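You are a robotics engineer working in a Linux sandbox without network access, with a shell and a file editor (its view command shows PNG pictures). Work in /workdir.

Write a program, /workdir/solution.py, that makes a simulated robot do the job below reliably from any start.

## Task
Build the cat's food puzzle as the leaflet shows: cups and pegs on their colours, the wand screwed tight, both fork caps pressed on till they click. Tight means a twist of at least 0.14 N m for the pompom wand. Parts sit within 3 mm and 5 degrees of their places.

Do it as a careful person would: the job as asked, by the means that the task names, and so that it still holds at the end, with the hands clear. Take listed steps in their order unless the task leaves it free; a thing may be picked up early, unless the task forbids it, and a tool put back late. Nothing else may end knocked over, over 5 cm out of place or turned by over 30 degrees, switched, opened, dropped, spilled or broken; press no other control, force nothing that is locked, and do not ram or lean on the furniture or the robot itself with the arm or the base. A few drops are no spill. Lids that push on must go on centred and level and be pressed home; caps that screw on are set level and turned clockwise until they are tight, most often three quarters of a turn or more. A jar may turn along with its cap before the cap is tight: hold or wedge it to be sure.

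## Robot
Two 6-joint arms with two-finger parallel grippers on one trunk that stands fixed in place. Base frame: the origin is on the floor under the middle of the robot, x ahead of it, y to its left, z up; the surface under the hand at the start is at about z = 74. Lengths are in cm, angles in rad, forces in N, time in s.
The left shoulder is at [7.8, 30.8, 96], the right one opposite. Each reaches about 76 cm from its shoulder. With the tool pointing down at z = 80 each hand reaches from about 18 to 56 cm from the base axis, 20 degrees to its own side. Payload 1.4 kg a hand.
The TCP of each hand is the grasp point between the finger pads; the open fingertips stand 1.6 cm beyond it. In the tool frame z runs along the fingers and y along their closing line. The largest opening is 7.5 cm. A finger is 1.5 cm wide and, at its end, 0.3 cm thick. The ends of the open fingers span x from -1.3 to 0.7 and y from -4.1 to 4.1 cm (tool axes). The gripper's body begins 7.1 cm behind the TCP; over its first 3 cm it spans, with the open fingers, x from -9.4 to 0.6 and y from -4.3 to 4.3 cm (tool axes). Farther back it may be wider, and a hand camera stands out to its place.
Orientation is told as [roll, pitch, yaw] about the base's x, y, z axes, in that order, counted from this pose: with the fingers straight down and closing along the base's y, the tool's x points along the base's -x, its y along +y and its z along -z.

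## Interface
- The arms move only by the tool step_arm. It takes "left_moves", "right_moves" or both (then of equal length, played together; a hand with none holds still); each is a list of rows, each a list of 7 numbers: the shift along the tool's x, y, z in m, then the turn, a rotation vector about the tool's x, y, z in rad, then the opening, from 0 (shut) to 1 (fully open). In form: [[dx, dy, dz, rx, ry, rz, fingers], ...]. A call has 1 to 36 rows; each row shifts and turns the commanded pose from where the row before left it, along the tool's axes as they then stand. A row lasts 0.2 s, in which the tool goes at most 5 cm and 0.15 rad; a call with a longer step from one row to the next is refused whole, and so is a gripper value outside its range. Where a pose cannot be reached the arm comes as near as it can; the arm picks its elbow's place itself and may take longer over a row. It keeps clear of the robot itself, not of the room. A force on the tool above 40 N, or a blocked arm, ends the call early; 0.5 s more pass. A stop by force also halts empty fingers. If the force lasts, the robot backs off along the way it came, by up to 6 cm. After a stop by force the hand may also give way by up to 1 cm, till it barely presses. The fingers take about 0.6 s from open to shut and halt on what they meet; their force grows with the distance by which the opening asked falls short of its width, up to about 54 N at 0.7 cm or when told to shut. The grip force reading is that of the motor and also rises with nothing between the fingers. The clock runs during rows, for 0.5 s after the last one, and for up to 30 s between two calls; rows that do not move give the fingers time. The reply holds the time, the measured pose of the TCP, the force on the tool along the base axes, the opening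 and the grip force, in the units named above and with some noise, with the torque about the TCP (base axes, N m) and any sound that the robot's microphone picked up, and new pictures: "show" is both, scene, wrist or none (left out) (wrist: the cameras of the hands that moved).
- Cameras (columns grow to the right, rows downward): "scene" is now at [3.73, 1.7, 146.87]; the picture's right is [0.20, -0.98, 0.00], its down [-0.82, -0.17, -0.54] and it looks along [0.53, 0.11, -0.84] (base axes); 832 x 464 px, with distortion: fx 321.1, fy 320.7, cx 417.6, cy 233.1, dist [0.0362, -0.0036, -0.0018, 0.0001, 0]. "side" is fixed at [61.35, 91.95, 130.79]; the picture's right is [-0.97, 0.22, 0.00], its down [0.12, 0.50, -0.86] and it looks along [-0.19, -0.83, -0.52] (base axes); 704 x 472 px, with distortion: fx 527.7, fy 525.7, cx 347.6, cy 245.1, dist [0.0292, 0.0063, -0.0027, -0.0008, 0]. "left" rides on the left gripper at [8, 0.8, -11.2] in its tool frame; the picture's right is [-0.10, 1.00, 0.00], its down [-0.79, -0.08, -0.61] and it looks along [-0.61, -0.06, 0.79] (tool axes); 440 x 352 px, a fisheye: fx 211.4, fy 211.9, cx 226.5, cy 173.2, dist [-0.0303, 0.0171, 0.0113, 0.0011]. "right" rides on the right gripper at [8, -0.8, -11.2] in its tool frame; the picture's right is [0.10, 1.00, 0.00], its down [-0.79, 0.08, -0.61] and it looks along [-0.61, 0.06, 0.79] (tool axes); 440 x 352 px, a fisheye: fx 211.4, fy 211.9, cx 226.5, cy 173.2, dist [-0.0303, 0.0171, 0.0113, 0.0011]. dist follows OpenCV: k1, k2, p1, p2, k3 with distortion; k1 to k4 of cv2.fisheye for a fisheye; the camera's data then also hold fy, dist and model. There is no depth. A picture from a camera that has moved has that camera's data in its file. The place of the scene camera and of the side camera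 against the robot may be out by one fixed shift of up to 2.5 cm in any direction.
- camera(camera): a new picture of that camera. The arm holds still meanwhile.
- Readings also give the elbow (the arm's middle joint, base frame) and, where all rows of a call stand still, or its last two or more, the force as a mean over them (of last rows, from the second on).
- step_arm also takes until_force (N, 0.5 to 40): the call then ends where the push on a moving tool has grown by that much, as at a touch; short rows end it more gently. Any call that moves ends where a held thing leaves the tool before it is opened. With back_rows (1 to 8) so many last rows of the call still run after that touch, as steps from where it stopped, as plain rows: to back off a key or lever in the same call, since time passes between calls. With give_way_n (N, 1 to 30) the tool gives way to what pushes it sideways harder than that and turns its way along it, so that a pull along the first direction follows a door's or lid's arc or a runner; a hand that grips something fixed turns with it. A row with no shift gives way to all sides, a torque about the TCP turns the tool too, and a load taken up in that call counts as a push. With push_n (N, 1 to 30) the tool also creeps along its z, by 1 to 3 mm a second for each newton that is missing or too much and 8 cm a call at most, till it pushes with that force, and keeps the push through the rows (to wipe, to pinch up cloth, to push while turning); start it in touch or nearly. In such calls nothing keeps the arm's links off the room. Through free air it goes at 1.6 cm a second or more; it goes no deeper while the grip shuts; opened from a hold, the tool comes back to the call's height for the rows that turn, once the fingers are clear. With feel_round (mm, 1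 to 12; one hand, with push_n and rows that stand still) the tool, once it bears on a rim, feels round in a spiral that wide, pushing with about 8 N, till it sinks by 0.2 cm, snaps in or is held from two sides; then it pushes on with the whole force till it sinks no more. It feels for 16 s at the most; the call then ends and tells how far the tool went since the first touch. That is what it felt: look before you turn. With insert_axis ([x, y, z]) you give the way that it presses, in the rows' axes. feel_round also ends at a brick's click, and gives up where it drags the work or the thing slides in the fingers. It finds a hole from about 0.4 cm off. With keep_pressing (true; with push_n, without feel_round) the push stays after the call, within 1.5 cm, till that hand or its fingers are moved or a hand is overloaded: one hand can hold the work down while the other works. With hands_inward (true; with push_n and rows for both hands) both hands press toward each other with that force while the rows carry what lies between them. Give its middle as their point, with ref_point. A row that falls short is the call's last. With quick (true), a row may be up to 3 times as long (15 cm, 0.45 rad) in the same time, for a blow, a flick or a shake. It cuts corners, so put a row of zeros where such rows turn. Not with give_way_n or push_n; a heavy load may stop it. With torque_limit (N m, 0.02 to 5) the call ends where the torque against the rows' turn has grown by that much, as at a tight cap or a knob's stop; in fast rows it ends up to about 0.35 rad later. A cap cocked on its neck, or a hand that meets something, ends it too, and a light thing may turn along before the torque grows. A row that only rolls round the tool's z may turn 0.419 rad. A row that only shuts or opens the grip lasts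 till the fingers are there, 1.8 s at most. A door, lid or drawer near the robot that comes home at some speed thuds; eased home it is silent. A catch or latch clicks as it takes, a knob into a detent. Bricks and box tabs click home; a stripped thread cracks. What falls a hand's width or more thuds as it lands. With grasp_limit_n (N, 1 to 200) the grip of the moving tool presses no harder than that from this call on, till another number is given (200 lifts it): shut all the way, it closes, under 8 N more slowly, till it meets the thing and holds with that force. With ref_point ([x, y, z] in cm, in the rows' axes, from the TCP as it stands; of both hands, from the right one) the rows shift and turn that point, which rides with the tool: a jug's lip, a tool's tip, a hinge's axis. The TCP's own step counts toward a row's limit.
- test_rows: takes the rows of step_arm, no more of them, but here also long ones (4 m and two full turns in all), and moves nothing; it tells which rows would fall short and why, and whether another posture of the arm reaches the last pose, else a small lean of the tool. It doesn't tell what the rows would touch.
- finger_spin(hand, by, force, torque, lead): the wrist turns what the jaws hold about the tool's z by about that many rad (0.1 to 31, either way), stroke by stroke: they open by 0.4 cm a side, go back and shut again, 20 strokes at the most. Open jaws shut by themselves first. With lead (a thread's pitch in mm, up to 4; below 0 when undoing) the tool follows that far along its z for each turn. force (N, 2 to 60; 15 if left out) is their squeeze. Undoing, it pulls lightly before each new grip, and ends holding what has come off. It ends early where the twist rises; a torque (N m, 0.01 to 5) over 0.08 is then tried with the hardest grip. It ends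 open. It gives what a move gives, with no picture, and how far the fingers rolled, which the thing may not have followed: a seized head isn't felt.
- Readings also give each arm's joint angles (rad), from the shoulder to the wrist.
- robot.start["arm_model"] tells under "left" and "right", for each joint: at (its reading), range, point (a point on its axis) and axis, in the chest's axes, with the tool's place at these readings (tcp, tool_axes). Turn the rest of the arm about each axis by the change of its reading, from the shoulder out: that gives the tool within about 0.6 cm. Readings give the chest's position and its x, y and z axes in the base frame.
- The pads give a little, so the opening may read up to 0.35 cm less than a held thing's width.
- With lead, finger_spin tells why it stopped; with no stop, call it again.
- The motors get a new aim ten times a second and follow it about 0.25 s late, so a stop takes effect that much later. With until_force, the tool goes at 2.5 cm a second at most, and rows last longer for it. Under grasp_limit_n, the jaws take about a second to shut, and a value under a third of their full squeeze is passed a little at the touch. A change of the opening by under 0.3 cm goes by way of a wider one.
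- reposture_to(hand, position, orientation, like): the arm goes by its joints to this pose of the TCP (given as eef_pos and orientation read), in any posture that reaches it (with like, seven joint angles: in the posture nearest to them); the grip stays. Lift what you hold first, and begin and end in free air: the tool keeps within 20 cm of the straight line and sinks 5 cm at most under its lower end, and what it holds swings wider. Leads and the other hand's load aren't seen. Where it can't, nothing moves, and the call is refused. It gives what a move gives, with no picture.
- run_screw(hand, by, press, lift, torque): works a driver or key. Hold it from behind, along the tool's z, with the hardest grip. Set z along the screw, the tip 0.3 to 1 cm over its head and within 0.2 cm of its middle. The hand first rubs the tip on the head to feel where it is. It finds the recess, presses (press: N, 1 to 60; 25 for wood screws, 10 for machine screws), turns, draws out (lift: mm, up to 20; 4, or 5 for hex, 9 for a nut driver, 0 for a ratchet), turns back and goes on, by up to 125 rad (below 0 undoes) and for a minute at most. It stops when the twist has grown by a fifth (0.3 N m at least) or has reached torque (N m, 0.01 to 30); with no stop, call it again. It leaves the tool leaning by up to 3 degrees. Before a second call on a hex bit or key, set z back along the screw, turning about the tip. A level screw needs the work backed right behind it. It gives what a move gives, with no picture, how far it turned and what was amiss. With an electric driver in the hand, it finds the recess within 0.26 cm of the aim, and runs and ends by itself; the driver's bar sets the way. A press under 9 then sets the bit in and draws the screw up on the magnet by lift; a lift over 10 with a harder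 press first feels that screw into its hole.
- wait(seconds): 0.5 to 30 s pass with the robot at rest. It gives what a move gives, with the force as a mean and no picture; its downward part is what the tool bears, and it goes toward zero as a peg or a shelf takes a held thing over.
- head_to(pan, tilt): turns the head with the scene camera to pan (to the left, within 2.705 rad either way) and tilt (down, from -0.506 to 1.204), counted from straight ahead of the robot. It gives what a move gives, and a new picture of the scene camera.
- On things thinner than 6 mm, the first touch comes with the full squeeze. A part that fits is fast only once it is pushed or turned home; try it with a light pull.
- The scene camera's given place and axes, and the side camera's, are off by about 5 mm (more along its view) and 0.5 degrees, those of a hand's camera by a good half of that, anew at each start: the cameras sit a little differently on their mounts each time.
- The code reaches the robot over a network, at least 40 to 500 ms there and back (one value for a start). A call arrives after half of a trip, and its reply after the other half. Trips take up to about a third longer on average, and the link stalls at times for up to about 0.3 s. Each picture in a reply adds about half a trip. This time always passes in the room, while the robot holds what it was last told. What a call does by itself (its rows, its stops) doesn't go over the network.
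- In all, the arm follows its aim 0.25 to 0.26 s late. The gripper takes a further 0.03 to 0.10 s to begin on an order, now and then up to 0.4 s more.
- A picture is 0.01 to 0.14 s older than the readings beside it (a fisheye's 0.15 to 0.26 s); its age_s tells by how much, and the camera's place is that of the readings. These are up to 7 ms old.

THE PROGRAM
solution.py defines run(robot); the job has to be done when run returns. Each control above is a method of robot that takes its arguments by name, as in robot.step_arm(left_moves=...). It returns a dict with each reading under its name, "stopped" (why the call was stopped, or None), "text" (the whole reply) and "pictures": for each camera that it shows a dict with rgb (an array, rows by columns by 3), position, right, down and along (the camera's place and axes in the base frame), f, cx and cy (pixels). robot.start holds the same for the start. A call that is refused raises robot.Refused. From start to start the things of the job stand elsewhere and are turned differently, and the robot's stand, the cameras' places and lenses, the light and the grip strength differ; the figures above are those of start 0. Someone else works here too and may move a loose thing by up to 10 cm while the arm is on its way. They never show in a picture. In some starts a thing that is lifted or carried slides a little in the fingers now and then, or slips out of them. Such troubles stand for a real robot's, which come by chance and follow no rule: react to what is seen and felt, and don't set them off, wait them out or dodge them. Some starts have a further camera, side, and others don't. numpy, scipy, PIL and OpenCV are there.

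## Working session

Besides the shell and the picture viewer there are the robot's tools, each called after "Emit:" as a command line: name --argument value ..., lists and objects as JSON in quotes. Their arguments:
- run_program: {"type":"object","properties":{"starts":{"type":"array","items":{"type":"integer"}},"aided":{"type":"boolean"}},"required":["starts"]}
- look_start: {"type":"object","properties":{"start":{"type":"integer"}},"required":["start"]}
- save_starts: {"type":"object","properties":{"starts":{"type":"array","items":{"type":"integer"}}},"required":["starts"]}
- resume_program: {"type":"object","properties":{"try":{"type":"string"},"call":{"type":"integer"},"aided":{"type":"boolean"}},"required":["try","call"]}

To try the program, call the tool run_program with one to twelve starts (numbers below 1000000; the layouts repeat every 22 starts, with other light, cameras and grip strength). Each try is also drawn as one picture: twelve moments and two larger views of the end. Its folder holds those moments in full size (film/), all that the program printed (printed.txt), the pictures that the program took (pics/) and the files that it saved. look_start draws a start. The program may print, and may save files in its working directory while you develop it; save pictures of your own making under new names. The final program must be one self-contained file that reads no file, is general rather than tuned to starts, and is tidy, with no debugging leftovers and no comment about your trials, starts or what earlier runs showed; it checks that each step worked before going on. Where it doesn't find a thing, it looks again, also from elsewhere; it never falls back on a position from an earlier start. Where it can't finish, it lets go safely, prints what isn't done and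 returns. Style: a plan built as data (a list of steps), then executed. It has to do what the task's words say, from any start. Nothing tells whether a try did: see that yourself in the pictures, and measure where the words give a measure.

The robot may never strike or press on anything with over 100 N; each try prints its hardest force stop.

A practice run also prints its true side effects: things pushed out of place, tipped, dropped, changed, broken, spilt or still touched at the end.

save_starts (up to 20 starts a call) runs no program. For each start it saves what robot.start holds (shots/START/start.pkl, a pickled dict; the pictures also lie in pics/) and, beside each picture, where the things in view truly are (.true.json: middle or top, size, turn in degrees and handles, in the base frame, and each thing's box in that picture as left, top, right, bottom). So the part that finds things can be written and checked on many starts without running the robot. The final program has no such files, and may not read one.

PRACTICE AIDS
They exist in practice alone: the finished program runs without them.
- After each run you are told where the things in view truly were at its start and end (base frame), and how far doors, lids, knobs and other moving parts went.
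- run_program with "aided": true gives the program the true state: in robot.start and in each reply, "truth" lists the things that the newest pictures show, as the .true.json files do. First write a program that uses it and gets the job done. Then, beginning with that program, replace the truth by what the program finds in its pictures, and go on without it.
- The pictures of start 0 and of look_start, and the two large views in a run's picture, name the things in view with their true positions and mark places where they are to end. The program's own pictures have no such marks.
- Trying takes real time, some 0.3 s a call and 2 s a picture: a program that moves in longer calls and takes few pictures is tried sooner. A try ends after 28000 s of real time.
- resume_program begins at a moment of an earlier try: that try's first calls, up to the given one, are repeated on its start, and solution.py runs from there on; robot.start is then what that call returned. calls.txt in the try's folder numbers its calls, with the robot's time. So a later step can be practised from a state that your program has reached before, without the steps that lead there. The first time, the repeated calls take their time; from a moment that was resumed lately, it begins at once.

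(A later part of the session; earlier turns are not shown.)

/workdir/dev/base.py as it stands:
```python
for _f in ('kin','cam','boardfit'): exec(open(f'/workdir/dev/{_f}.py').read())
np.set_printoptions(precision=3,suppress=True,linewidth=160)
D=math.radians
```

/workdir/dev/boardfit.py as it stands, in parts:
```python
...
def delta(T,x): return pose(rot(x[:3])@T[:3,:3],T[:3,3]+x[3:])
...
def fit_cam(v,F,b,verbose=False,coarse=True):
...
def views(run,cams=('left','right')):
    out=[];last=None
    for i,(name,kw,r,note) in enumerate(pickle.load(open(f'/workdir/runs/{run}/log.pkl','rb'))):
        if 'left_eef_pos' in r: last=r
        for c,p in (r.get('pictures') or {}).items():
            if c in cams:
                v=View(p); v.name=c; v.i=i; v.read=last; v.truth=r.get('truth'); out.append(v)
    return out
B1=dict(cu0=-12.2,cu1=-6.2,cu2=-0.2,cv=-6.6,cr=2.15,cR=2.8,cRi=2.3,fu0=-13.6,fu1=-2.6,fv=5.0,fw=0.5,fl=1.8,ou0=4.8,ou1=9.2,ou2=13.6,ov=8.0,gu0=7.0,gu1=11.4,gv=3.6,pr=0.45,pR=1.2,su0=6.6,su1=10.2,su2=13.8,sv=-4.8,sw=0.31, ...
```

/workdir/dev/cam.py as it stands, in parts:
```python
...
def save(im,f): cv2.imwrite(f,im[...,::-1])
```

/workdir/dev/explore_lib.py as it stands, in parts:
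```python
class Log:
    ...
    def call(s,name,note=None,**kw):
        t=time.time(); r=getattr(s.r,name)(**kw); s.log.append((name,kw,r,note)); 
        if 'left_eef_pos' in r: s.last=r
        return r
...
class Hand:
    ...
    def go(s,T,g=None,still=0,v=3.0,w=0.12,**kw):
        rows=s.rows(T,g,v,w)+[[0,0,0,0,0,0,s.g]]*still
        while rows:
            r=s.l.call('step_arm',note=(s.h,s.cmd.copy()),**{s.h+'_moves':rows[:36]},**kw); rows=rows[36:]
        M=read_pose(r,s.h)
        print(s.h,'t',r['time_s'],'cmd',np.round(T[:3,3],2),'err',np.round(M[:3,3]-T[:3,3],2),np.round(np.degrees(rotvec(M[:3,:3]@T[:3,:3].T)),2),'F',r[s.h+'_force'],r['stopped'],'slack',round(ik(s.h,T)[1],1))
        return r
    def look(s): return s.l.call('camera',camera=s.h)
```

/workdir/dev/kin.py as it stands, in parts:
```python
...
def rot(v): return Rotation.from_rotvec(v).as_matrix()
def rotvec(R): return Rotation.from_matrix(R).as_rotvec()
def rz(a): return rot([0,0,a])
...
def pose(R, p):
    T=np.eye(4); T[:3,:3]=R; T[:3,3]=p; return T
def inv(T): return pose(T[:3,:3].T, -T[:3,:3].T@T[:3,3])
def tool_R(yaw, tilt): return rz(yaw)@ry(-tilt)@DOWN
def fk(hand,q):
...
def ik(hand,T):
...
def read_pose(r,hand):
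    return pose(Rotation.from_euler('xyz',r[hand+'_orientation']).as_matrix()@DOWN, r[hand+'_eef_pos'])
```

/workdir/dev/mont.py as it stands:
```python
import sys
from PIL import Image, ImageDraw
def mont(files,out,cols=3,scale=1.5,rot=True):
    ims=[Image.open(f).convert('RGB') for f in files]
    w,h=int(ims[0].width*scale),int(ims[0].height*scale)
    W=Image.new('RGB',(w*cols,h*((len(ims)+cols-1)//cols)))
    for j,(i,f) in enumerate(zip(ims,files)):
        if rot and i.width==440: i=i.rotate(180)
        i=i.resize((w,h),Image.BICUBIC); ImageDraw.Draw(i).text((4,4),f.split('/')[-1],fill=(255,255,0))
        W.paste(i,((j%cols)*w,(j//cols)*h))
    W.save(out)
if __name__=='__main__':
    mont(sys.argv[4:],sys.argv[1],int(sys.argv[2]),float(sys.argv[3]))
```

Emit:
run_program --starts '[10,22,44]' --aided true

```text
start 10: the program ran to its end; ended at 165 s after 145 calls; force stops 0; side effects: none; picture: runs/004_start10/film.png
truly, at the start (base frame, cm): puzzle board middle [54.2, 10.9, 75.6], turned -84.0 degrees; treat cup middle [35.1, 23.7, 75.5], turned -86.0 degrees; cup lid middle [26.7, 20.4, 75.5], turned -108.0 degrees; treat cup middle [40.6, 59.7, 75.5], turned -85.0 degrees; cup lid middle [49.4, 60.2, 75.5], turned 51.0 degrees; treat cup middle [37.0, 52.1, 75.5], turned -25.0 degrees; cup lid middle [41.5, 38.5, 75.5], turned -57.0 degrees; wavy fence middle [47.9, -15.4, 76.6], turned -82.0 degrees; wavy fence middle [48.4, -19.4, 76.6], turned -82.0 degrees; wavy fence middle [49.0, -23.4, 76.6], turned -82.0 degrees; tall peg middle [61.1, -15.9, 77.9], turned -82.0 degrees; tall peg middle [56.3, -14.3, 77.9], turned -82.0 degrees; tall peg middle [57.6, -23.4, 77.9], turned -82.0 degrees; short peg middle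 [36.5, 9.9, 76.2], turned -106.0 degrees; short peg middle [29.5, -4.1, 76.2], turned -162.0 degrees; drum fork middle [49.7, -28.3, 78.1], turned -82.0 degrees
truly, at the end (base frame, cm): puzzle board middle [54.2, 10.9, 75.6], turned -84.0 degrees; treat cup middle [35.1, 23.7, 75.5], turned -86.0 degrees; cup lid middle [26.7, 20.4, 75.5], turned -108.0 degrees; treat cup middle [40.6, 59.7, 75.5], turned -85.0 degrees; cup lid middle [49.4, 60.2, 75.5], turned 51.0 degrees; treat cup middle [37.0, 52.1, 75.5], turned -25.0 degrees; cup lid middle [41.5, 38.5, 75.5], turned -57.0 degrees; wavy fence middle [47.9, -15.4, 76.6], turned -82.0 degrees; wavy fence middle [48.4, -19.4, 76.6], turned -82.0 degrees; wavy fence middle [49.0, -23.4, 76.6], turned -82.0 degrees; tall peg middle [61.1, -15.9, 77.9], turned -82.0 degrees; tall peg middle [56.3, -14.3, 77.9], turned -82.0 degrees; tall peg middle [57.6, -23.4, 77.9], turned -82.0 degrees; short peg middle [36.5, 9.9, 76.2], turned -106.0 degrees; short peg middle [29.5, -4.1, 76.2], turned -162.0 degrees; drum fork middle [49.7, -28.3, 78.1], turned -82.0 degrees
rr [0.08 0.13 0.  ] [-0.08  0.11  0.29] F [-2.4, -2.4, -1.1] None slack 3.3
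right t 121.6 cmd [49.26  5.25 88.76] err [-0.12  0.08 -0.  ] [-0.14  0.06  0.2 ] F [-1.6, -1.2, -0.9] None slack 3.2
right t 122.6 cmd [49.56  5.25 88.76] err [-0.09  0.03 -0.14] [-0.14  0.06  0.03] F [1.0, 0.6, -0.3] None slack 3.0
right t 123.6 cmd [48.96  5.25 88.76] err [-0.1   0.03 -0.17] [-0.28  0.31  0.32] F [2.4, 1.2, 0.9] None slack 3.4
right t 124.7 cmd [49.26  5.55 88.76] err [-0.02  0.08  0.08] [ 0.05 -0.1   0.26] F [-0.8, -1.0, -0.3] None slack 3.0
right t 125.7 cmd [49.26  4.95 88.76] err [-0.24  0.01 -0.14] [-0.27  0.18  0.06] F [1.1, 2.3, 0.4] None slack 3.4
right t 127.5 cmd [38.85  7.77 83.99] err [-0.19  0.23  0.2 ] [-0.    0.   -0.26] F [0.4, 0.2, 0.1] None slack 5.2
right t 130.6 cmd [39.95 -0.67 91.22] err [-0.04  0.07  0.  ] [-0.03  0.25  0.23] F [0.1, -0.4, -0.6] None slack 9.4
right t 132.6 cmd [44.05  0.   90.12] err [-0.03  0.08  0.13] [-0.06 -0.12 -0.22] F [-0.5, -1.3, -0.2] None slack 8.7
right t 134.8 cmd [46.39  3.39 89.94] err [-0.    0.02  0.01] [0.12 0.04 0.12] F [-1.2, -2.5, -0.5] None slack 1.9
right t 139.7 cmd [36.43  7.33 88.3 ] err [0.17 0.08 0.19] [-0.01 -0.31 -0.3 ] F [-1.4, -1.5, 0.4] None slack 2.9
right t 143.9 cmd [39.41  2.   88.45] err [-0.02  0.06 -0.01] [0.01 0.35 0.34] F [-0.8, -0.5, -0.4] None slack 7.3
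right t 145.0 cmd [39.71  2.   88.45] err [0.05 0.04 0.18] [0.22 0.12 0.14] F [-1.4, -1.3, -0.8] None slack 7.1
right t 146.0 cmd [39.11  2.   88.45] err [ 0.   -0.07 -0.06] [-0.15  0.41  0.16] F [0.4, 0.5, -0.2] None slack 7.5
right t 147.0 cmd [39.41  2.3  88.45] err [-0.04  0.03  0.01] [0.22 0.23 0.31] F [-1.5, -1.8, -0.3] None slack 7.1
right t 148.1 cmd [39.41  1.7  88.45] err [-0.08  0.09 -0.07] [-0.1   0.35  0.13] F [0.6, 1.2, 0.4] None slack 7.5
right t 149.9 cmd [39.33  4.13 88.9 ] err [0.03 0.03 0.1 ] [-0.18 -0.07  0.22] F [-3.2, -2.3, -0.6] None slack 2.9
right t 152.3 cmd [37.13  2.61 85.16] err [-0.01 -0.04 -0.11] [-0.33  0.1  -0.17] F [1.9, 0.5, 0.2] None slack 8.5
right t 155.6 cmd [39.23 -0.71 90.39] err [ 0.08  0.12 -0.07] [-0.06 -0.   -0.27] F [-3.6, -1.2, -1.0] None slack 10.5
right t 157.8 cmd [36.46  4.67 85.08] err [ 0.04  0.19 -0.01] [ 0.32  0.07 -0.05] F [1.5, 1.3, 0.5] None slack 4.0
right t 162.1 cmd [ 35. -20.  99.] err [-0.01 -0.09 -0.07] [-0.23  0.11  0.17] F [-0.3, 0.1, -0.4] None slack 9.1
right t 164.8 cmd [ 22. -50.  99.] err [0.07 0.07 0.31] [-0.08  0.08  0.08] F [-1.2, 0.6, -0.4] None slack 12.7

start 22: the program ran to its end; ended at 188 s after 145 calls; force stops 0; side effects: none; picture: runs/004_start22/film.png
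truly, at the start (base frame, cm): puzzle board middle [52.2, 6.0, 75.6], turned -84.0 degrees; treat cup middle [60.4, 35.3, 75.5], turned 18.0 degrees; cup lid middle [29.2, 35.7, 75.5], turned 24.0 degrees; treat cup middle [30.0, 47.6, 75.5], turned -138.0 degrees; cup lid middle [47.9, 34.3, 75.5], turned -9.0 degrees; treat cup middle [31.4, 25.7, 75.5], turned -149.0 degrees; cup lid middle [39.6, 50.7, 75.5], turned 81.0 degrees; wavy fence middle [44.3, -15.7, 76.6], turned -92.0 degrees; wavy fence middle [44.2, -19.7, 76.6], turned -92.0 degrees; wavy fence middle [44.1, -23.7, 76.6], turned -92.0 degrees; tall peg middle [57.2, -18.4, 77.9], turned -92.0 degrees; tall peg middle [52.8, -16.0, 77.9], turned -92.0 degrees; tall peg middle [52.5, -25.2, 77.9], turned -92.0 degrees; short peg middle [69.2, -1.2, 76.2], turned -7.0 degrees; short peg middle [71.7, -34.4, 76.2], turned 29.0 degrees; drum fork middle [43.9, -28.7, 78.1], turned -92.0 degrees
truly, at the end (base frame, cm): puzzle board middle [52.2, 6.0, 75.6], turned -84.0 degrees; treat cup middle [60.4, 35.3, 75.5], turned 18.0 degrees; cup lid middle [29.2, 35.7, 75.5], turned 24.0 degrees; treat cup middle [30.0, 47.6, 75.5], turned -138.0 degrees; cup lid middle [47.9, 34.3, 75.5], turned -9.0 degrees; treat cup middle [31.4, 25.7, 75.5], turned -149.0 degrees; cup lid middle [39.6, 50.7, 75.5], turned 81.0 degrees; wavy fence middle [44.3, -15.7, 76.6], turned -92.0 degrees; wavy fence middle [44.2, -19.7, 76.6], turned -92.0 degrees; wavy fence middle [44.1, -23.7, 76.6], turned -92.0 degrees; tall peg middle [57.2, -18.4, 77.9], turned -92.0 degrees; tall peg middle [52.8, -16.0, 77.9], turned -92.0 degrees; tall peg middle [52.5, -25.2, 77.9], turned -92.0 degrees; short peg middle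 [69.2, -1.2, 76.2], turned -7.0 degrees; short peg middle [71.7, -34.4, 76.2], turned 29.0 degrees; drum fork middle [43.9, -28.7, 78.1], turned -92.0 degrees
04  0.04  0.13] [-0.03 -0.02 -0.16] F [-2.7, -2.9, 0.9] None slack 2.1
right t 144.7 cmd [40.85  1.19 88.02] err [-0.12  0.15  0.08] [0.13 0.11 0.36] F [0.3, 0.4, -0.6] None slack 3.4
right t 146.0 cmd [41.15  1.19 88.02] err [-0.09  0.19  0.1 ] [0.17 0.06 0.18] F [-1.7, -2.3, 0.1] None slack 3.2
right t 147.3 cmd [40.55  1.19 88.02] err [-0.03  0.06  0.  ] [0.1  0.23 0.37] F [2.7, 1.3, 0.1] None slack 3.6
right t 148.6 cmd [40.85  1.49 88.02] err [-0.03  0.06  0.05] [0.21 0.1  0.37] F [-2.0, -2.4, 0.1] None slack 3.2
right t 149.9 cmd [40.85  0.89 88.02] err [-0.15 -0.03 -0.08] [0.02 0.31 0.14] F [1.0, 1.5, -0.4] None slack 3.6
right t 153.0 cmd [35.6  -0.24 83.42] err [-0.07 -0.14  0.06] [0.01 0.01 0.31] F [1.6, 2.1, 0.1] None slack 7.3
right t 155.0 cmd [ 3.847e+01 -3.000e-02  8.477e+01] err [-0.03 -0.03 -0.1 ] [-0.01  0.43 -0.24] F [1.1, 0.2, 0.0] None slack 8.0
right t 156.9 cmd [46.73  2.34 87.87] err [-0.03  0.21 -0.12] [0.16 0.03 0.25] F [-3.7, -2.4, 0.2] None slack 3.2
right t 159.0 cmd [40.87 -4.6  87.64] err [-0.05  0.29 -0.05] [ 0.15  0.27 -0.17] F [-1.7, -1.8, 0.2] None slack 3.3
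right t 160.7 cmd [43.35 -0.81 84.84] err [-0.17  0.11 -0.09] [ 0.15  0.52 -0.43] F [0.7, 0.3, -0.3] None slack 5.9
right t 163.8 cmd [44.46  8.04 91.69] err [-0.03 -0.06  0.17] [ 0.19  0.21 -0.24] F [-0.9, -1.1, -0.6] None slack 1.8
right t 165.1 cmd [44.76  8.04 91.69] err [-0.02 -0.08  0.11] [ 0.07  0.19 -0.38] F [-2.3, -1.0, -1.0] None slack 1.6
right t 166.4 cmd [44.16  8.04 91.69] err [-0.03 -0.16 -0.14] [-0.03  0.27  0.16] F [1.5, 0.9, -1.3] None slack 2.0
right t 167.6 cmd [44.46  8.34 91.69] err [ 0.09 -0.12  0.09] [0.15 0.07 0.2 ] F [-1.7, -1.6, -0.7] None slack 1.6
right t 168.9 cmd [44.46  7.74 91.69] err [-0.04 -0.07 -0.04] [-0.09  0.29 -0.07] F [1.7, 2.3, 0.9] None slack 2.0
right t 171.4 cmd [42.78 -5.12 90.31] err [-0.06 -0.02  0.01] [0.03 0.01 0.09] F [-1.8, -1.6, -0.4] None slack 4.2
right t 173.1 cmd [45.64 -0.23 86.46] err [-0.11  0.08  0.12] [-0.22 -0.11 -0.11] F [-1.1, -0.3, -0.3] None slack 1.6
right t 177.6 cmd [41.4  -3.02 87.2 ] err [-0.07  0.17 -0.1 ] [-0.    0.2   0.16] F [1.1, 1.7, -0.7] None slack 4.0
right t 181.5 cmd [39.24 -5.87 89.54] err [-0.07  0.01 -0.12] [ 0.08  0.23 -0.17] F [1.4, 1.0, 1.0] None slack 5.0
right t 185.2 cmd [ 35. -20.  99.] err [ 0.17 -0.14 -0.23] [-0.06 -0.    0.17] F [0.9, -0.1, 0.7] None slack 9.1
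right t 188.0 cmd [ 22. -50.  99.] err [-0.35  0.01 -0.2 ] [-0.04  0.2  -0.32] F [-1.4, 1.4, -1.4] None slack 12.7

start 44: the program ran to its end; ended at 207 s after 145 calls; force stops 0; side effects: none; picture: runs/004_start44/film.png
truly, at the start (base frame, cm): puzzle board middle [52.2, 6.0, 75.6], turned -84.0 degrees; treat cup middle [60.4, 35.3, 75.5], turned 18.0 degrees; cup lid middle [29.2, 35.7, 75.5], turned 24.0 degrees; treat cup middle [30.0, 47.6, 75.5], turned -138.0 degrees; cup lid middle [47.9, 34.3, 75.5], turned -9.0 degrees; treat cup middle [31.4, 25.7, 75.5], turned -149.0 degrees; cup lid middle [39.6, 50.7, 75.5], turned 81.0 degrees; wavy fence middle [44.3, -15.7, 76.6], turned -92.0 degrees; wavy fence middle [44.2, -19.7, 76.6], turned -92.0 degrees; wavy fence middle [44.1, -23.7, 76.6], turned -92.0 degrees; tall peg middle [57.2, -18.4, 77.9], turned -92.0 degrees; tall peg middle [52.8, -16.0, 77.9], turned -92.0 degrees; tall peg middle [52.5, -25.2, 77.9], turned -92.0 degrees; short peg middle [69.2, -1.2, 76.2], turned -7.0 degrees; short peg middle [71.7, -34.4, 76.2], turned 29.0 degrees; drum fork middle [43.9, -28.7, 78.1], turned -92.0 degrees
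truly, at the end (base frame, cm): puzzle board middle [52.2, 6.0, 75.6], turned -84.0 degrees; treat cup middle [60.4, 35.3, 75.5], turned 18.0 degrees; cup lid middle [29.2, 35.7, 75.5], turned 24.0 degrees; treat cup middle [30.0, 47.6, 75.5], turned -138.0 degrees; cup lid middle [47.9, 34.3, 75.5], turned -9.0 degrees; treat cup middle [31.4, 25.7, 75.5], turned -149.0 degrees; cup lid middle [39.6, 50.7, 75.5], turned 81.0 degrees; wavy fence middle [44.3, -15.7, 76.6], turned -92.0 degrees; wavy fence middle [44.2, -19.7, 76.6], turned -92.0 degrees; wavy fence middle [44.1, -23.7, 76.6], turned -92.0 degrees; tall peg middle [57.2, -18.4, 77.9], turned -92.0 degrees; tall peg middle [52.8, -16.0, 77.9], turned -92.0 degrees; tall peg middle [52.5, -25.2, 77.9], turned -92.0 degrees; short peg middle [69.2, -1.2, 76.2], turned -7.0 degrees; short peg middle [71.7, -34.4, 76.2], turned 29.0 degrees; drum fork middle [43.9, -28.7, 78.1], turned -92.0 degrees
.12 -0.09 -0.28] F [1.8, 1.1, 0.7] None slack 2.1
right t 157.5 cmd [40.85  1.19 88.02] err [-0.    0.09  0.01] [ 0.12 -0.05  0.22] F [-1.8, -1.1, -0.1] None slack 3.4
right t 159.1 cmd [41.15  1.19 88.02] err [-0.16  0.07 -0.05] [ 0.17 -0.02  0.06] F [-1.8, -1.2, 0.3] None slack 3.2
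right t 160.6 cmd [40.55  1.19 88.02] err [-0.12 -0.08 -0.19] [-0.1   0.28  0.12] F [1.4, 1.5, 0.7] None slack 3.6
right t 162.2 cmd [40.85  1.49 88.02] err [-0.1  -0.04  0.02] [ 0.17 -0.02  0.12] F [-1.2, -1.3, -0.5] None slack 3.2
right t 163.8 cmd [40.85  0.89 88.02] err [-0.12 -0.04 -0.09] [-0.14  0.25 -0.18] F [0.8, -0.3, -0.3] None slack 3.6
right t 167.1 cmd [35.6  -0.24 83.42] err [-0.01 -0.02 -0.01] [-0.08  0.24  0.39] F [1.7, 0.1, 0.0] None slack 7.3
right t 169.5 cmd [ 3.847e+01 -3.000e-02  8.477e+01] err [-0.02  0.06 -0.06] [ 0.38  0.44 -0.16] F [0.4, 0.2, -0.5] None slack 8.0
right t 171.7 cmd [46.73  2.34 87.87] err [-0.13  0.03 -0.04] [0.24 0.2  0.39] F [-1.2, -1.1, 0.3] None slack 3.2
right t 174.2 cmd [40.87 -4.6  87.64] err [ 0.   -0.02  0.1 ] [-0.    0.02 -0.45] F [-0.4, -0.5, 0.0] None slack 3.3
right t 176.1 cmd [43.35 -0.81 84.84] err [-0.04 -0.01  0.04] [-0.01  0.48 -0.13] F [-0.1, -1.1, 0.5] None slack 5.9
right t 179.4 cmd [44.46  8.04 91.69] err [-0.11 -0.04  0.05] [ 0.1  -0.34 -0.47] F [-0.3, -1.9, -0.1] None slack 1.8
right t 181.2 cmd [44.76  8.04 91.69] err [-0.12  0.03 -0.1 ] [ 0.04  0.09 -0.15] F [-2.2, -1.2, -0.7] None slack 1.6
right t 182.7 cmd [44.16  8.04 91.69] err [-0.1  -0.08 -0.19] [-0.09  0.29  0.16] F [1.7, 1.5, 0.8] None slack 2.0
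right t 184.3 cmd [44.46  8.34 91.69] err [ 0.02  0.04 -0.01] [0.15 0.07 0.2 ] F [-0.5, -1.1, -0.6] None slack 1.6
right t 185.8 cmd [44.46  7.74 91.69] err [-0.07 -0.01 -0.31] [-0.17  0.41 -0.07] F [1.4, 1.7, 0.8] None slack 2.0
right t 188.6 cmd [42.78 -5.12 90.31] err [ 0.   -0.   -0.05] [ 0.09  0.16 -0.31] F [1.6, 1.2, 0.2] None slack 4.2
right t 190.5 cmd [45.64 -0.23 86.46] err [-0.19 -0.12  0.01] [-0.14  0.12 -0.37] F [-1.4, -0.4, -0.1] None slack 1.6
right t 195.4 cmd [41.4  -3.02 87.2 ] err [-0.05 -0.03 -0.07] [0.11 0.09 0.05] F [-1.9, -1.6, 0.0] None slack 4.0
right t 199.5 cmd [39.24 -5.87 89.54] err [-0.07 -0.02 -0.11] [ 0.14  0.18 -0.45] F [-0.2, 1.2, -0.4] None slack 5.0
right t 203.5 cmd [ 35. -20.  99.] err [ 0.15 -0.1  -0.11] [-0.11  0.11  0.11] F [1.5, 0.4, 0.6] None slack 9.1
right t 206.4 cmd [ 22. -50.  99.] err [-0.1   0.   -0.12] [ 0.12  0.12 -0.21] F [-0.5, 0.2, 0.0] None slack 12.7
```

```bash
cd /workdir; ls runs
```

```text
003_start0
004_start10
004_start22
004_start44
```

```bash
cd /workdir; cat > dev/armfit.py <<'E'
exec(open('dev/base.py').read())
import sys
out={}
for run,F in (('004_start10',pose(rz(D(-84)),[54.2,10.9,76])),('004_start22',pose(rz(D(-84)),[52.2,6,76])),('004_start44',pose(rz(D(-84)),[52.2,6,76]))):
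    rows=[]
    for v in views(run)[2:]:
        r=fit_cam(v,F,B1)
        if r and r['cnt']>200:
            rows.append(dict(h=v.name,i=v.i,T=v.T,T0=v.T0,q=v.read[v.name+'_joint angles'],M=read_pose(v.read,v.name),cnt=r['cnt'],rms=r['rms'],F=v.read[v.name+'_force'],tq=v.read[v.name+'_wrist_torque']))
    out[run]=(F,rows); print(run,len(rows))
pickle.dump(out,open('dev/armfit.pkl','wb'))
E
python3 dev/armfit.py
cat > dev/armfit2.py <<'E'
exec(open('dev/base.py').read())
out=pickle.load(open('dev/armfit.pkl','rb'))
for run,(F,rows) in out.items():
  for h in ('left','right'):
    R=[r for r in rows if r['h']==h]
    C=np.mean([inv(r['M'])@r['T0'] for r in R],0); print(run,h,len(R),'cam in tool',C[:3,3],np.std([(inv(r['M'])@r['T0'])[:3,3] for r in R],0))
    U,_,V=np.linalg.svd(C[:3,:3]); C[:3,:3]=U@V
    Q=[ik(h,r['T0']@inv(C))[0] for r in R]
    def grav(q):
        T=fk(h,q); p2=q[1]; p3=q[1]+q[2]-math.pi/2; p4=p3+q[3]
        return np.array([math.sin(p2),math.cos(p3),math.cos(p4)*math.sin(q[4]),math.sin(p4)*math.cos(q[4])])
    def f(x,full):
        o=[]
        Bd=delta(F,np.r_[0,0,x[12],x[13:16]])@inv(F)
        for r,q in zip(R,Q):
            dq=x[:6].copy()
            if full:
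                g=grav(q); dq[1]+=x[16]*(g[0]*1.0+g[1]*0.8+g[2]*.3); dq[2]+=x[17]*(g[1]+g[2]*.4); dq[3]+=x[18]*g[2]; dq[4]+=x[19]*g[3]
            T=fk(h,q+dq)@pose(rot(x[6:9]),x[9:12])@C; Tm=Bd@r['T']
            A=T@inv(C);B=Tm@inv(C)
            o.append(np.r_[np.degrees(rotvec(B[:3,:3]@A[:3,:3].T)),10*(B[:3,3]-A[:3,3])])
        return np.array(o)
    for full in (0,1):
        s=least_squares(lambda x:np.r_[(f(x,full)/[.1,.1,.1,.5,.5,.5]).ravel(),x[:6]/0.1,x[6:9]/0.006,x[9:12]/0.25,x[12]/0.005,x[13:15]/0.03,x[15]/0.2,x[16:]/0.03],np.zeros(20))
        e=f(s.x,full); print(' off',np.degrees(s.x[:6]),'mount',np.degrees(s.x[6:9]),s.x[9:12],'board',np.degrees(s.x[12]).round(2),s.x[13:16],'sag',np.degrees(s.x[16:]),'\n   res',e.std(0))
    if run=='004_start22':
        for r,ee in list(zip(R,e))[3:14]: print(r['i'],r['cnt'],ee,r['F'],r['tq'])
E
python3 dev/armfit2.py
```

```text
004_start10 67
004_start22 65
004_start44 65
004_start10 left 33 cam in tool [  7.992   0.874 -11.13 ] [0.073 0.044 0.032]
 off [-0.314 -0.397  0.934 -0.824 -0.842  0.439] mount [-0.173 -0.223  0.014] [-0.499 -0.106 -0.083] board 0.04 [ 0.039 -0.016  0.598] sag [0. 0. 0. 0.] 
   res [0.097 0.085 0.167 0.628 0.87  0.592]
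 off [-0.333 -1.08   1.004 -0.503 -0.892  0.395] mount [-0.215 -0.295  0.013] [-0.496 -0.101  0.017] board 0.03 [ 0.005 -0.002  0.707] sag [ 0.362 -0.25   0.5    0.257] 
   res [0.096 0.09  0.158 0.551 0.868 0.521]
004_start10 right 34 cam in tool [  8.025  -0.746 -11.108] [0.028 0.022 0.02 ]
 off [-0.015  1.448 -0.645  1.055  2.207  0.389] mount [-0.081  0.098 -0.019] [ 0.228  0.137 -0.708] board -0.17 [-0.15  -0.125  0.272] sag [0. 0. 0. 0.] 
   res [0.12  0.135 0.169 0.963 0.969 0.828]
 off [ 0.015  2.401 -1.348  0.844  2.207  0.482] mount [-0.053 -0.02  -0.016] [ 0.237  0.124 -0.54 ] board -0.22 [-0.12  -0.099 -0.051] sag [-0.478  0.658  0.472  0.378] 
   res [0.129 0.105 0.164 0.988 0.959 0.733]
004_start22 left 34 cam in tool [  7.915   0.804 -11.096] [0.039 0.094 0.022]
 off [ 1.221 -1.18   1.949 -3.055  1.747 -1.733] mount [-0.245  0.178 -0.031] [-0.412  0.258  0.018] board -1.07 [ 0.298 -0.14   0.816] sag [0. 0. 0. 0.] 
   res [0.1   0.067 0.138 0.955 0.959 1.098]
 off [ 1.193 -3.358  2.287 -1.879  1.635 -1.844] mount [-0.341  0.061 -0.033] [-0.418  0.27   0.167] board -1.13 [ 0.187 -0.082  1.332] sag [ 1.125 -0.862  0.439  0.491] 
   res [0.113 0.089 0.124 0.769 0.937 0.658]
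12 419 [-0.126 -0.138  0.106 -0.603  1.337 -0.343] [0.3, 0.5, -0.2] [0.02, 0.03, 0.02]
14 378 [-0.083  0.027  0.071  0.635  1.075  0.593] [-1.3, 0.2, -0.3] [0.01, 0.01, -0.03]
16 380 [-0.031 -0.058 -0.02   0.375 -0.654 -0.124] [0.0, 0.5, 0.5] [-0.02, -0.02, -0.01]
18 381 [-0.01   0.021 -0.115 -0.482 -1.256  0.414] [-1.0, -0.1, -0.2] [-0.02, 0.01, 0.01]
20 377 [-0.012  0.061  0.147  0.72   0.948  0.209] [-2.4, 0.3, -0.9] [0.0, 0.0, -0.01]
22 379 [-0.019 -0.012 -0.099 -0.437 -1.401  0.248] [-0.6, 0.5, -0.3] [-0.02, 0.0, 0.01]
24 382 [-0.027 -0.011  0.151  0.556  0.665  0.322] [-0.3, 0.8, 0.2] [-0.03, -0.02, -0.02]
26 412 [-0.115  0.133 -0.094 -0.07  -0.05   1.253] [1.1, -0.9, 0.1] [-0.02, -0.02, -0.01]
28 403 [ 0.091 -0.085  0.024 -0.137 -0.    -0.607] [1.2, -0.6, -0.4] [-0.03, 0.02, 0.04]
30 415 [ 0.189 -0.065 -0.126 -0.338 -0.818 -0.109] [0.6, -0.8, -0.5] [0.01, 0.01, -0.02]
32 369 [ 0.128  0.075 -0.131 -0.078 -1.464  0.334] [-0.8, 0.4, -0.6] [-0.02, 0.0, 0.02]
004_start22 right 31 cam in tool [  7.983  -0.793 -11.089] [0.019 0.039 0.017]
 off [ 0.302 -0.93   2.089 -2.9   -0.714 -4.476] mount [ 0.201 -0.162 -0.057] [ 0.131  0.284 -0.383] board 0.11 [0.184 0.142 0.754] sag [0. 0. 0. 0.] 
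   res [0.176 0.12  0.182 0.876 0.763 1.074]
 off [ 0.301 -3.617  3.746 -2.058 -0.731 -4.518] mount [ 0.219 -0.306 -0.056] [ 0.113  0.277 -0.173] board 0.15 [0.107 0.081 1.089] sag [ 1.43  -2.068  1.03   0.85 ] 
   res [0.132 0.088 0.187 0.876 0.759 0.671]
83 325 [-0.15   0.116 -0.047  0.559  1.183  0.912] [-0.2, 0.5, 0.2] [0.01, -0.02, 0.03]
87 368 [-0.142 -0.018 -0.141 -0.957 -0.353 -0.599] [-1.7, -3.4, 0.1] [-0.04, 0.0, 0.0]
89 375 [-0.148 -0.046 -0.084 -1.389  0.182 -0.603] [-2.1, -2.1, 0.3] [0.01, 0.01, -0.02]
91 363 [-0.21   0.002 -0.343  0.473 -1.727 -1.201] [1.3, 1.6, 0.2] [-0.01, 0.01, 0.0]
93 378 [-0.119 -0.057 -0.293  0.026 -1.158 -0.499] [-0.6, -2.1, -0.7] [0.01, 0.03, 0.0]
95 368 [-0.176  0.014 -0.075 -1.511  0.073 -1.092] [0.6, 1.1, 0.2] [-0.02, 0.0, 0.01]
97 250 [-0.093 -0.13   0.141 -0.437  0.058 -0.596] [0.8, 0.6, 0.3] [0.01, -0.02, -0.03]
99 306 [ 0.104 -0.056  0.003 -0.741 -0.441  0.256] [-0.6, -0.9, 0.0] [0.05, 0.0, -0.01]
103 322 [ 0.193  0.036 -0.062  0.658  0.725  0.456] [0.0, 0.3, 0.3] [-0.03, 0.01, 0.03]
107 390 [ 0.021  0.02   0.125 -1.069  0.55  -0.038] [0.3, 0.4, -0.6] [-0.01, -0.01, 0.01]
109 392 [ 0.062 -0.057  0.062 -0.781  0.312  0.436] [-1.7, -2.3, 0.1] [-0.03, 0.02, 0.02]
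004_start44 left 34 cam in tool [  7.912   0.818 -11.098] [0.041 0.107 0.02 ]
 off [ 1.269 -1.173  2.015 -3.108  1.866 -2.07 ] mount [ 0.066 -0.267  0.03 ] [ 0.055 -0.154 -0.286] board -1.16 [ 0.306 -0.143  0.763] sag [0. 0. 0. 0.] 
   res [0.105 0.076 0.135 0.887 0.987 1.034]
 off [ 1.244 -3.135  2.144 -2.094  1.763 -2.178] mount [-0.023 -0.354  0.028] [ 0.05  -0.142 -0.156] board -1.22 [ 0.203 -0.089  1.212] sag [ 1.004 -0.524  0.267  0.392] 
   res [0.127 0.086 0.128 0.741 0.941 0.648]
004_start44 right 31 cam in tool [  7.967  -0.787 -11.097] [0.024 0.046 0.028]
 off [ 0.284 -1.024  1.878 -2.686 -0.84  -4.185] mount [ 0.014  0.335 -0.011] [ 0.359 -0.028 -0.34 ] board 0.09 [0.194 0.15  0.92 ] sag [0. 0. 0. 0.] 
   res [0.149 0.13  0.17  0.926 0.769 0.993]
 off [ 0.286 -3.363  2.847 -2.024 -0.859 -4.199] mount [ 0.036  0.249 -0.01 ] [ 0.331 -0.036 -0.225] board 0.1 [0.125 0.096 1.245] sag [ 1.223 -1.181  0.377  0.569] 
   res [0.127 0.138 0.171 0.89  0.769 0.623]
```

```bash
cd /workdir
cat > dev/e3.py <<'E'
def run(robot):
    L=Log(robot); l=Hand(L,'left'); r=Hand(L,'right')
    try:
        D=math.radians
        l.go(pose(tool_R(D(45),0),[22,50,99])); r.go(pose(tool_R(D(-45),0),[22,-50,99]))
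        x=L.call('camera',camera='scene')
        # holder views with board in sight
        r.go(pose(tool_R(D(0),0),[35,-30,97]))
        for (p,yaw,tilt) in [([45,-20,90],0,0),([42,-22,86],20,15),([44,-28,88],40,15),([46,-30,91],70,10),([48,-30,92],90,0),([46,-36,93],90,10),([50,-38,93],70,10),([50,-40,88],80,20),([44,-40,84],70,25),([44,-38,83],90,25),([36,-32,82],45,30),([36,-20,82],0,30),([40,-14,84],-30,20),([44,-10,85],-60,20),([48,-12,88],-70,10)]:
            r.go(pose(tool_R(D(yaw),D(tilt)),p),still=3,show='wrist')
        r.go(pose(tool_R(D(0),0),[38,-10,97]))
        # the left hand in front of the right camera, above the board
        l.go(pose(tool_R(D(0),0),[38,25,97]))
        r.go(pose(tool_R(D(90),D(25)),[44,-12,88]))
        for yaw,g in ((0,1),(0,0),(0,0.4),(-45,0.4),(-90,1),(-90,0.4),(-90,0),(60,0.4),(80,1)):
            l.go(pose(tool_R(D(yaw),0),[44,10,84]),g=g,still=4,show='wrist'); r.look()
        l.go(pose(tool_R(D(0),0),[38,25,97]),g=1)
        r.go(pose(tool_R(D(0),0),[30,-35,99]))
        for (p,yaw,tilt) in [([45,28,82],-20,10),([48,32,80],-50,20),([50,38,81],-70,20),([56,42,84],-50,25),([58,42,83],-20,35),([56,36,81],20,35),([52,24,82],30,25),([34,32,81],-30,30),([33,40,82],-60,25),([36,40,82],-90,10)]:
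            l.go(pose(tool_R(D(yaw),D(tilt)),p),still=3,show='wrist')
        for g in (0.7,0.5,0.3,0.15,0):
            l.go(l.cmd,g=g,still=4,show='wrist'); r.go(pose(tool_R(D(0),0),[30,-35,90]),g=g,still=4,show='wrist')
    finally: L.save()
E
sed -i "s/        print(s.h,'t'/        say(s.h,'t'/" dev/explore_lib.py; cat >> dev/explore_lib.py <<'E'
def say(*a):
    with open('say.txt','a') as f: print(*a,file=f)
E
cat dev/kin.py dev/explore_lib.py dev/e3.py > solution.py
```

```text
(no output)
```

Emit:
run_program --starts '[22]'

```text
start 22: the program ran to its end; ended at 126 s after 62 calls; force stops 0; side effects: none; picture: runs/005_start22/film.png
truly, at the start (base frame, cm): puzzle board middle [52.2, 6.0, 75.6], turned -84.0 degrees; treat cup middle [60.4, 35.3, 75.5], turned 18.0 degrees; cup lid middle [29.2, 35.7, 75.5], turned 24.0 degrees; treat cup middle [30.0, 47.6, 75.5], turned -138.0 degrees; cup lid middle [47.9, 34.3, 75.5], turned -9.0 degrees; treat cup middle [31.4, 25.7, 75.5], turned -149.0 degrees; cup lid middle [39.6, 50.7, 75.5], turned 81.0 degrees; wavy fence middle [44.3, -15.7, 76.6], turned -92.0 degrees; wavy fence middle [44.2, -19.7, 76.6], turned -92.0 degrees; wavy fence middle [44.1, -23.7, 76.6], turned -92.0 degrees; tall peg middle [57.2, -18.4, 77.9], turned -92.0 degrees; tall peg middle [52.8, -16.0, 77.9], turned -92.0 degrees; tall peg middle [52.5, -25.2, 77.9], turned -92.0 degrees; short peg middle [69.2, -1.2, 76.2], turned -7.0 degrees; short peg middle [71.7, -34.4, 76.2], turned 29.0 degrees; drum fork middle [43.9, -28.7, 78.1], turned -92.0 degrees
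truly, at the end (base frame, cm): puzzle board middle [52.2, 6.0, 75.6], turned -84.0 degrees; treat cup middle [60.4, 35.3, 75.5], turned 18.0 degrees; cup lid middle [29.2, 35.7, 75.5], turned 24.0 degrees; treat cup middle [30.0, 47.6, 75.5], turned -138.0 degrees; cup lid middle [47.9, 34.3, 75.5], turned -9.0 degrees; treat cup middle [31.4, 25.7, 75.5], turned -149.0 degrees; cup lid middle [39.6, 50.7, 75.5], turned 81.0 degrees; wavy fence middle [44.3, -15.7, 76.6], turned -92.0 degrees; wavy fence middle [44.2, -19.7, 76.6], turned -92.0 degrees; wavy fence middle [44.1, -23.7, 76.6], turned -92.0 degrees; tall peg middle [57.2, -18.4, 77.9], turned -92.0 degrees; tall peg middle [52.8, -16.0, 77.9], turned -92.0 degrees; tall peg middle [52.5, -25.2, 77.9], turned -92.0 degrees; short peg middle [69.2, -1.2, 76.2], turned -7.0 degrees; short peg middle [71.7, -34.4, 76.2], turned 29.0 degrees; drum fork middle [43.9, -28.7, 78.1], turned -92.0 degrees
```

```bash
cd /workdir; cat >> dev/boardfit.py <<'E'
def grav_model(h,q,x):
    p2=q[1]; p3=q[1]+q[2]-math.pi/2; p4=p3+q[3]
    g=[math.sin(p2),math.cos(p3),math.cos(p4)*math.sin(q[4]),math.sin(p4)*math.cos(q[4])]
    dq=x[:6].copy(); dq[1]+=x[12]*(g[0]+g[1]*0.8+g[2]*.3); dq[2]+=x[13]*(g[1]+g[2]*.4); dq[3]+=x[14]*g[2]; dq[4]+=x[15]*g[3]
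    return fk(h,q+dq)
def calibrated(run,F,cams=('left','right')):
    V=views(run,cams)
    for h in cams:
        W=[v for v in V if v.name==h]
        C=inv(read_pose(W[0].read,h))@W[0].T0
        for v in W:
            v.q=ik(h,v.T0@inv(C))[0]; r=fit_cam(v,F,B1); v.cnt=r['cnt'] if r else 0
        G=[v for v in W if v.cnt>170]
        def cam(v,x): return grav_model(h,v.q,x)@pose(rot(x[6:9]),x[9:12])@C
        def f(x):
            o=[]
            for v in G:
                A=cam(v,x)@inv(C); B=v.T@inv(C); o.append(np.r_[np.degrees(rotvec(B[:3,:3]@A[:3,:3].T))/0.15,(B[:3,3]-A[:3,3])/0.1])
            return np.r_[np.ravel(o),x[:6]/0.05,x[6:9]/0.006,x[9:12]/0.25,x[12:]/0.015]
        s=least_squares(f,np.zeros(16),loss='soft_l1'); print(h,len(G),len(W),np.degrees(s.x[:9]),s.x[9:12])
        for v in W:
            if v.cnt<=170:
                v.T=cam(v,s.x); T=v.T.copy(); r=fit_cam(v,F,B1,coarse=False); v.cnt=r['cnt'] if r else 0
                if v.cnt<120: v.T=T
            v.C=pose(rot(s.x[6:9]),s.x[9:12])@C; v.tool=v.T@inv(v.C)
    return V
E
python3 -c "
exec(open('dev/base.py').read())
F=pose(rz(D(-84)),[52.2,6,76])
V=calibrated('005_start22',F); print([(v.name[0],v.i,int(v.cnt)) for v in V]); pickle.dump(V,open('dev/v5.pkl','wb'))
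V=calibrated('003_start0',F); print([(v.name[0],v.i,int(v.cnt)) for v in V]); pickle.dump(V,open('dev/v3.pkl','wb'))
"; ls runs/005_start22/pics/*.png | xargs -n1 basename | tr '\n' ' '
```

```text
left 12 25 [ 1.299 -2.575  4.753 -5.352  1.675 -0.526 -0.219  0.114 -0.023] [-0.299  0.37   0.076]
right 22 30 [-0.109 -3.459  2.816 -3.234 -1.269 -4.588  0.166 -0.418 -0.061] [0.104 0.242 0.249]
[('r', 0, 179), ('l', 0, 264), ('r', 5, 283), ('r', 6, 192), ('r', 7, 143), ('r', 8, 281), ('r', 9, 139), ('r', 10, 106), ('r', 11, 192), ('r', 12, 148), ('r', 13, 108), ('r', 14, 34), ('r', 15, 0), ('r', 16, 168), ('r', 17, 277), ('r', 18, 272), ('r', 19, 257), ('l', 23, 259), ('r', 24, 334), ('l', 25, 346), ('r', 26, 334), ('l', 27, 286), ('r', 28, 329), ('l', 29, 228), ('r', 30, 333), ('l', 31, 322), ('r', 32, 336), ('l', 33, 344), ('r', 34, 339), ('l', 35, 343), ('r', 36, 335), ('l', 37, 381), ('r', 38, 333), ('l', 39, 314), ('r', 40, 338), ('l', 43, 219), ('l', 44, 150), ('l', 45, 114), ('l', 46, 103), ('l', 47, 151), ('l', 48, 0), ('l', 49, 123), ('l', 50, 90), ('l', 51, 119), ('l', 52, 0), ('l', 53, 66), ('r', 54, 274), ('l', 55, 119), ('r', 56, 304), ('l', 57, 129), ('r', 58, 320), ('l', 59, 154), ('r', 60, 323), ('l', 61, 172), ('r', 62, 323)]
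left 8 13 [ 0.323 -1.806  2.939 -3.786  1.866 -1.714 -0.125 -0.197  0.05 ] [ 0.5   -0.276  0.526]
right 10 12 [-0.208 -2.329  2.249 -3.021 -1.141 -4.429 -0.005 -0.249 -0.035] [ 0.439 -0.002 -0.183]
[('r', 0, 217), ('l', 0, 163), ('r', 8, 307), ('r', 10, 268), ('r', 12, 170), ('r', 14, 286), ('r', 16, 280), ('r', 18, 365), ('r', 20, 399), ('r', 22, 348), ('r', 24, 379), ('r', 26, 375), ('r', 28, 189), ('l', 31, 304), ('l', 33, 244), ('l', 35, 221), ('l', 37, 118), ('l', 39, 0), ('l', 41, 55), ('l', 43, 185), ('l', 45, 138), ('l', 47, 314), ('l', 49, 312), ('l', 51, 308), ('l', 53, 185)]
000_left.png 000_right.png 000_scene.png 000_side.png 003_scene.png 005_right.png 006_right.png 008_right.png 009_right.png 010_right.png 012_right.png 013_right.png 014_right.png 016_right.png 017_right.png 018_right.png 020_right.png 021_right.png 022_right.png 024_right.png 029_left.png 031_right.png 032_left.png 033_right.png 034_left.png 035_right.png 036_left.png 038_right.png 039_left.png 040_right.png 041_left.png 043_right.png 044_left.png 045_right.png 046_left.png 048_right.png 049_left.png 050_right.png 054_left.png 056_left.png 057_left.png 058_left.png 060_left.png 061_left.png 062_left.png 064_left.png 065_left.png 067_left.png 068_left.png 069_right.png 071_left.png 072_right.png 073_left.png 074_right.png 076_left.png 077_right.png 078_left.png 079_right.png 
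```

```bash
cd /workdir; P=runs/005_start22/pics; python3 dev/mont.py v/a.png 3 1.3 $P/0{13,16,17,31,35,38,40,45,48}_right.png
```

```text
(no output)
```

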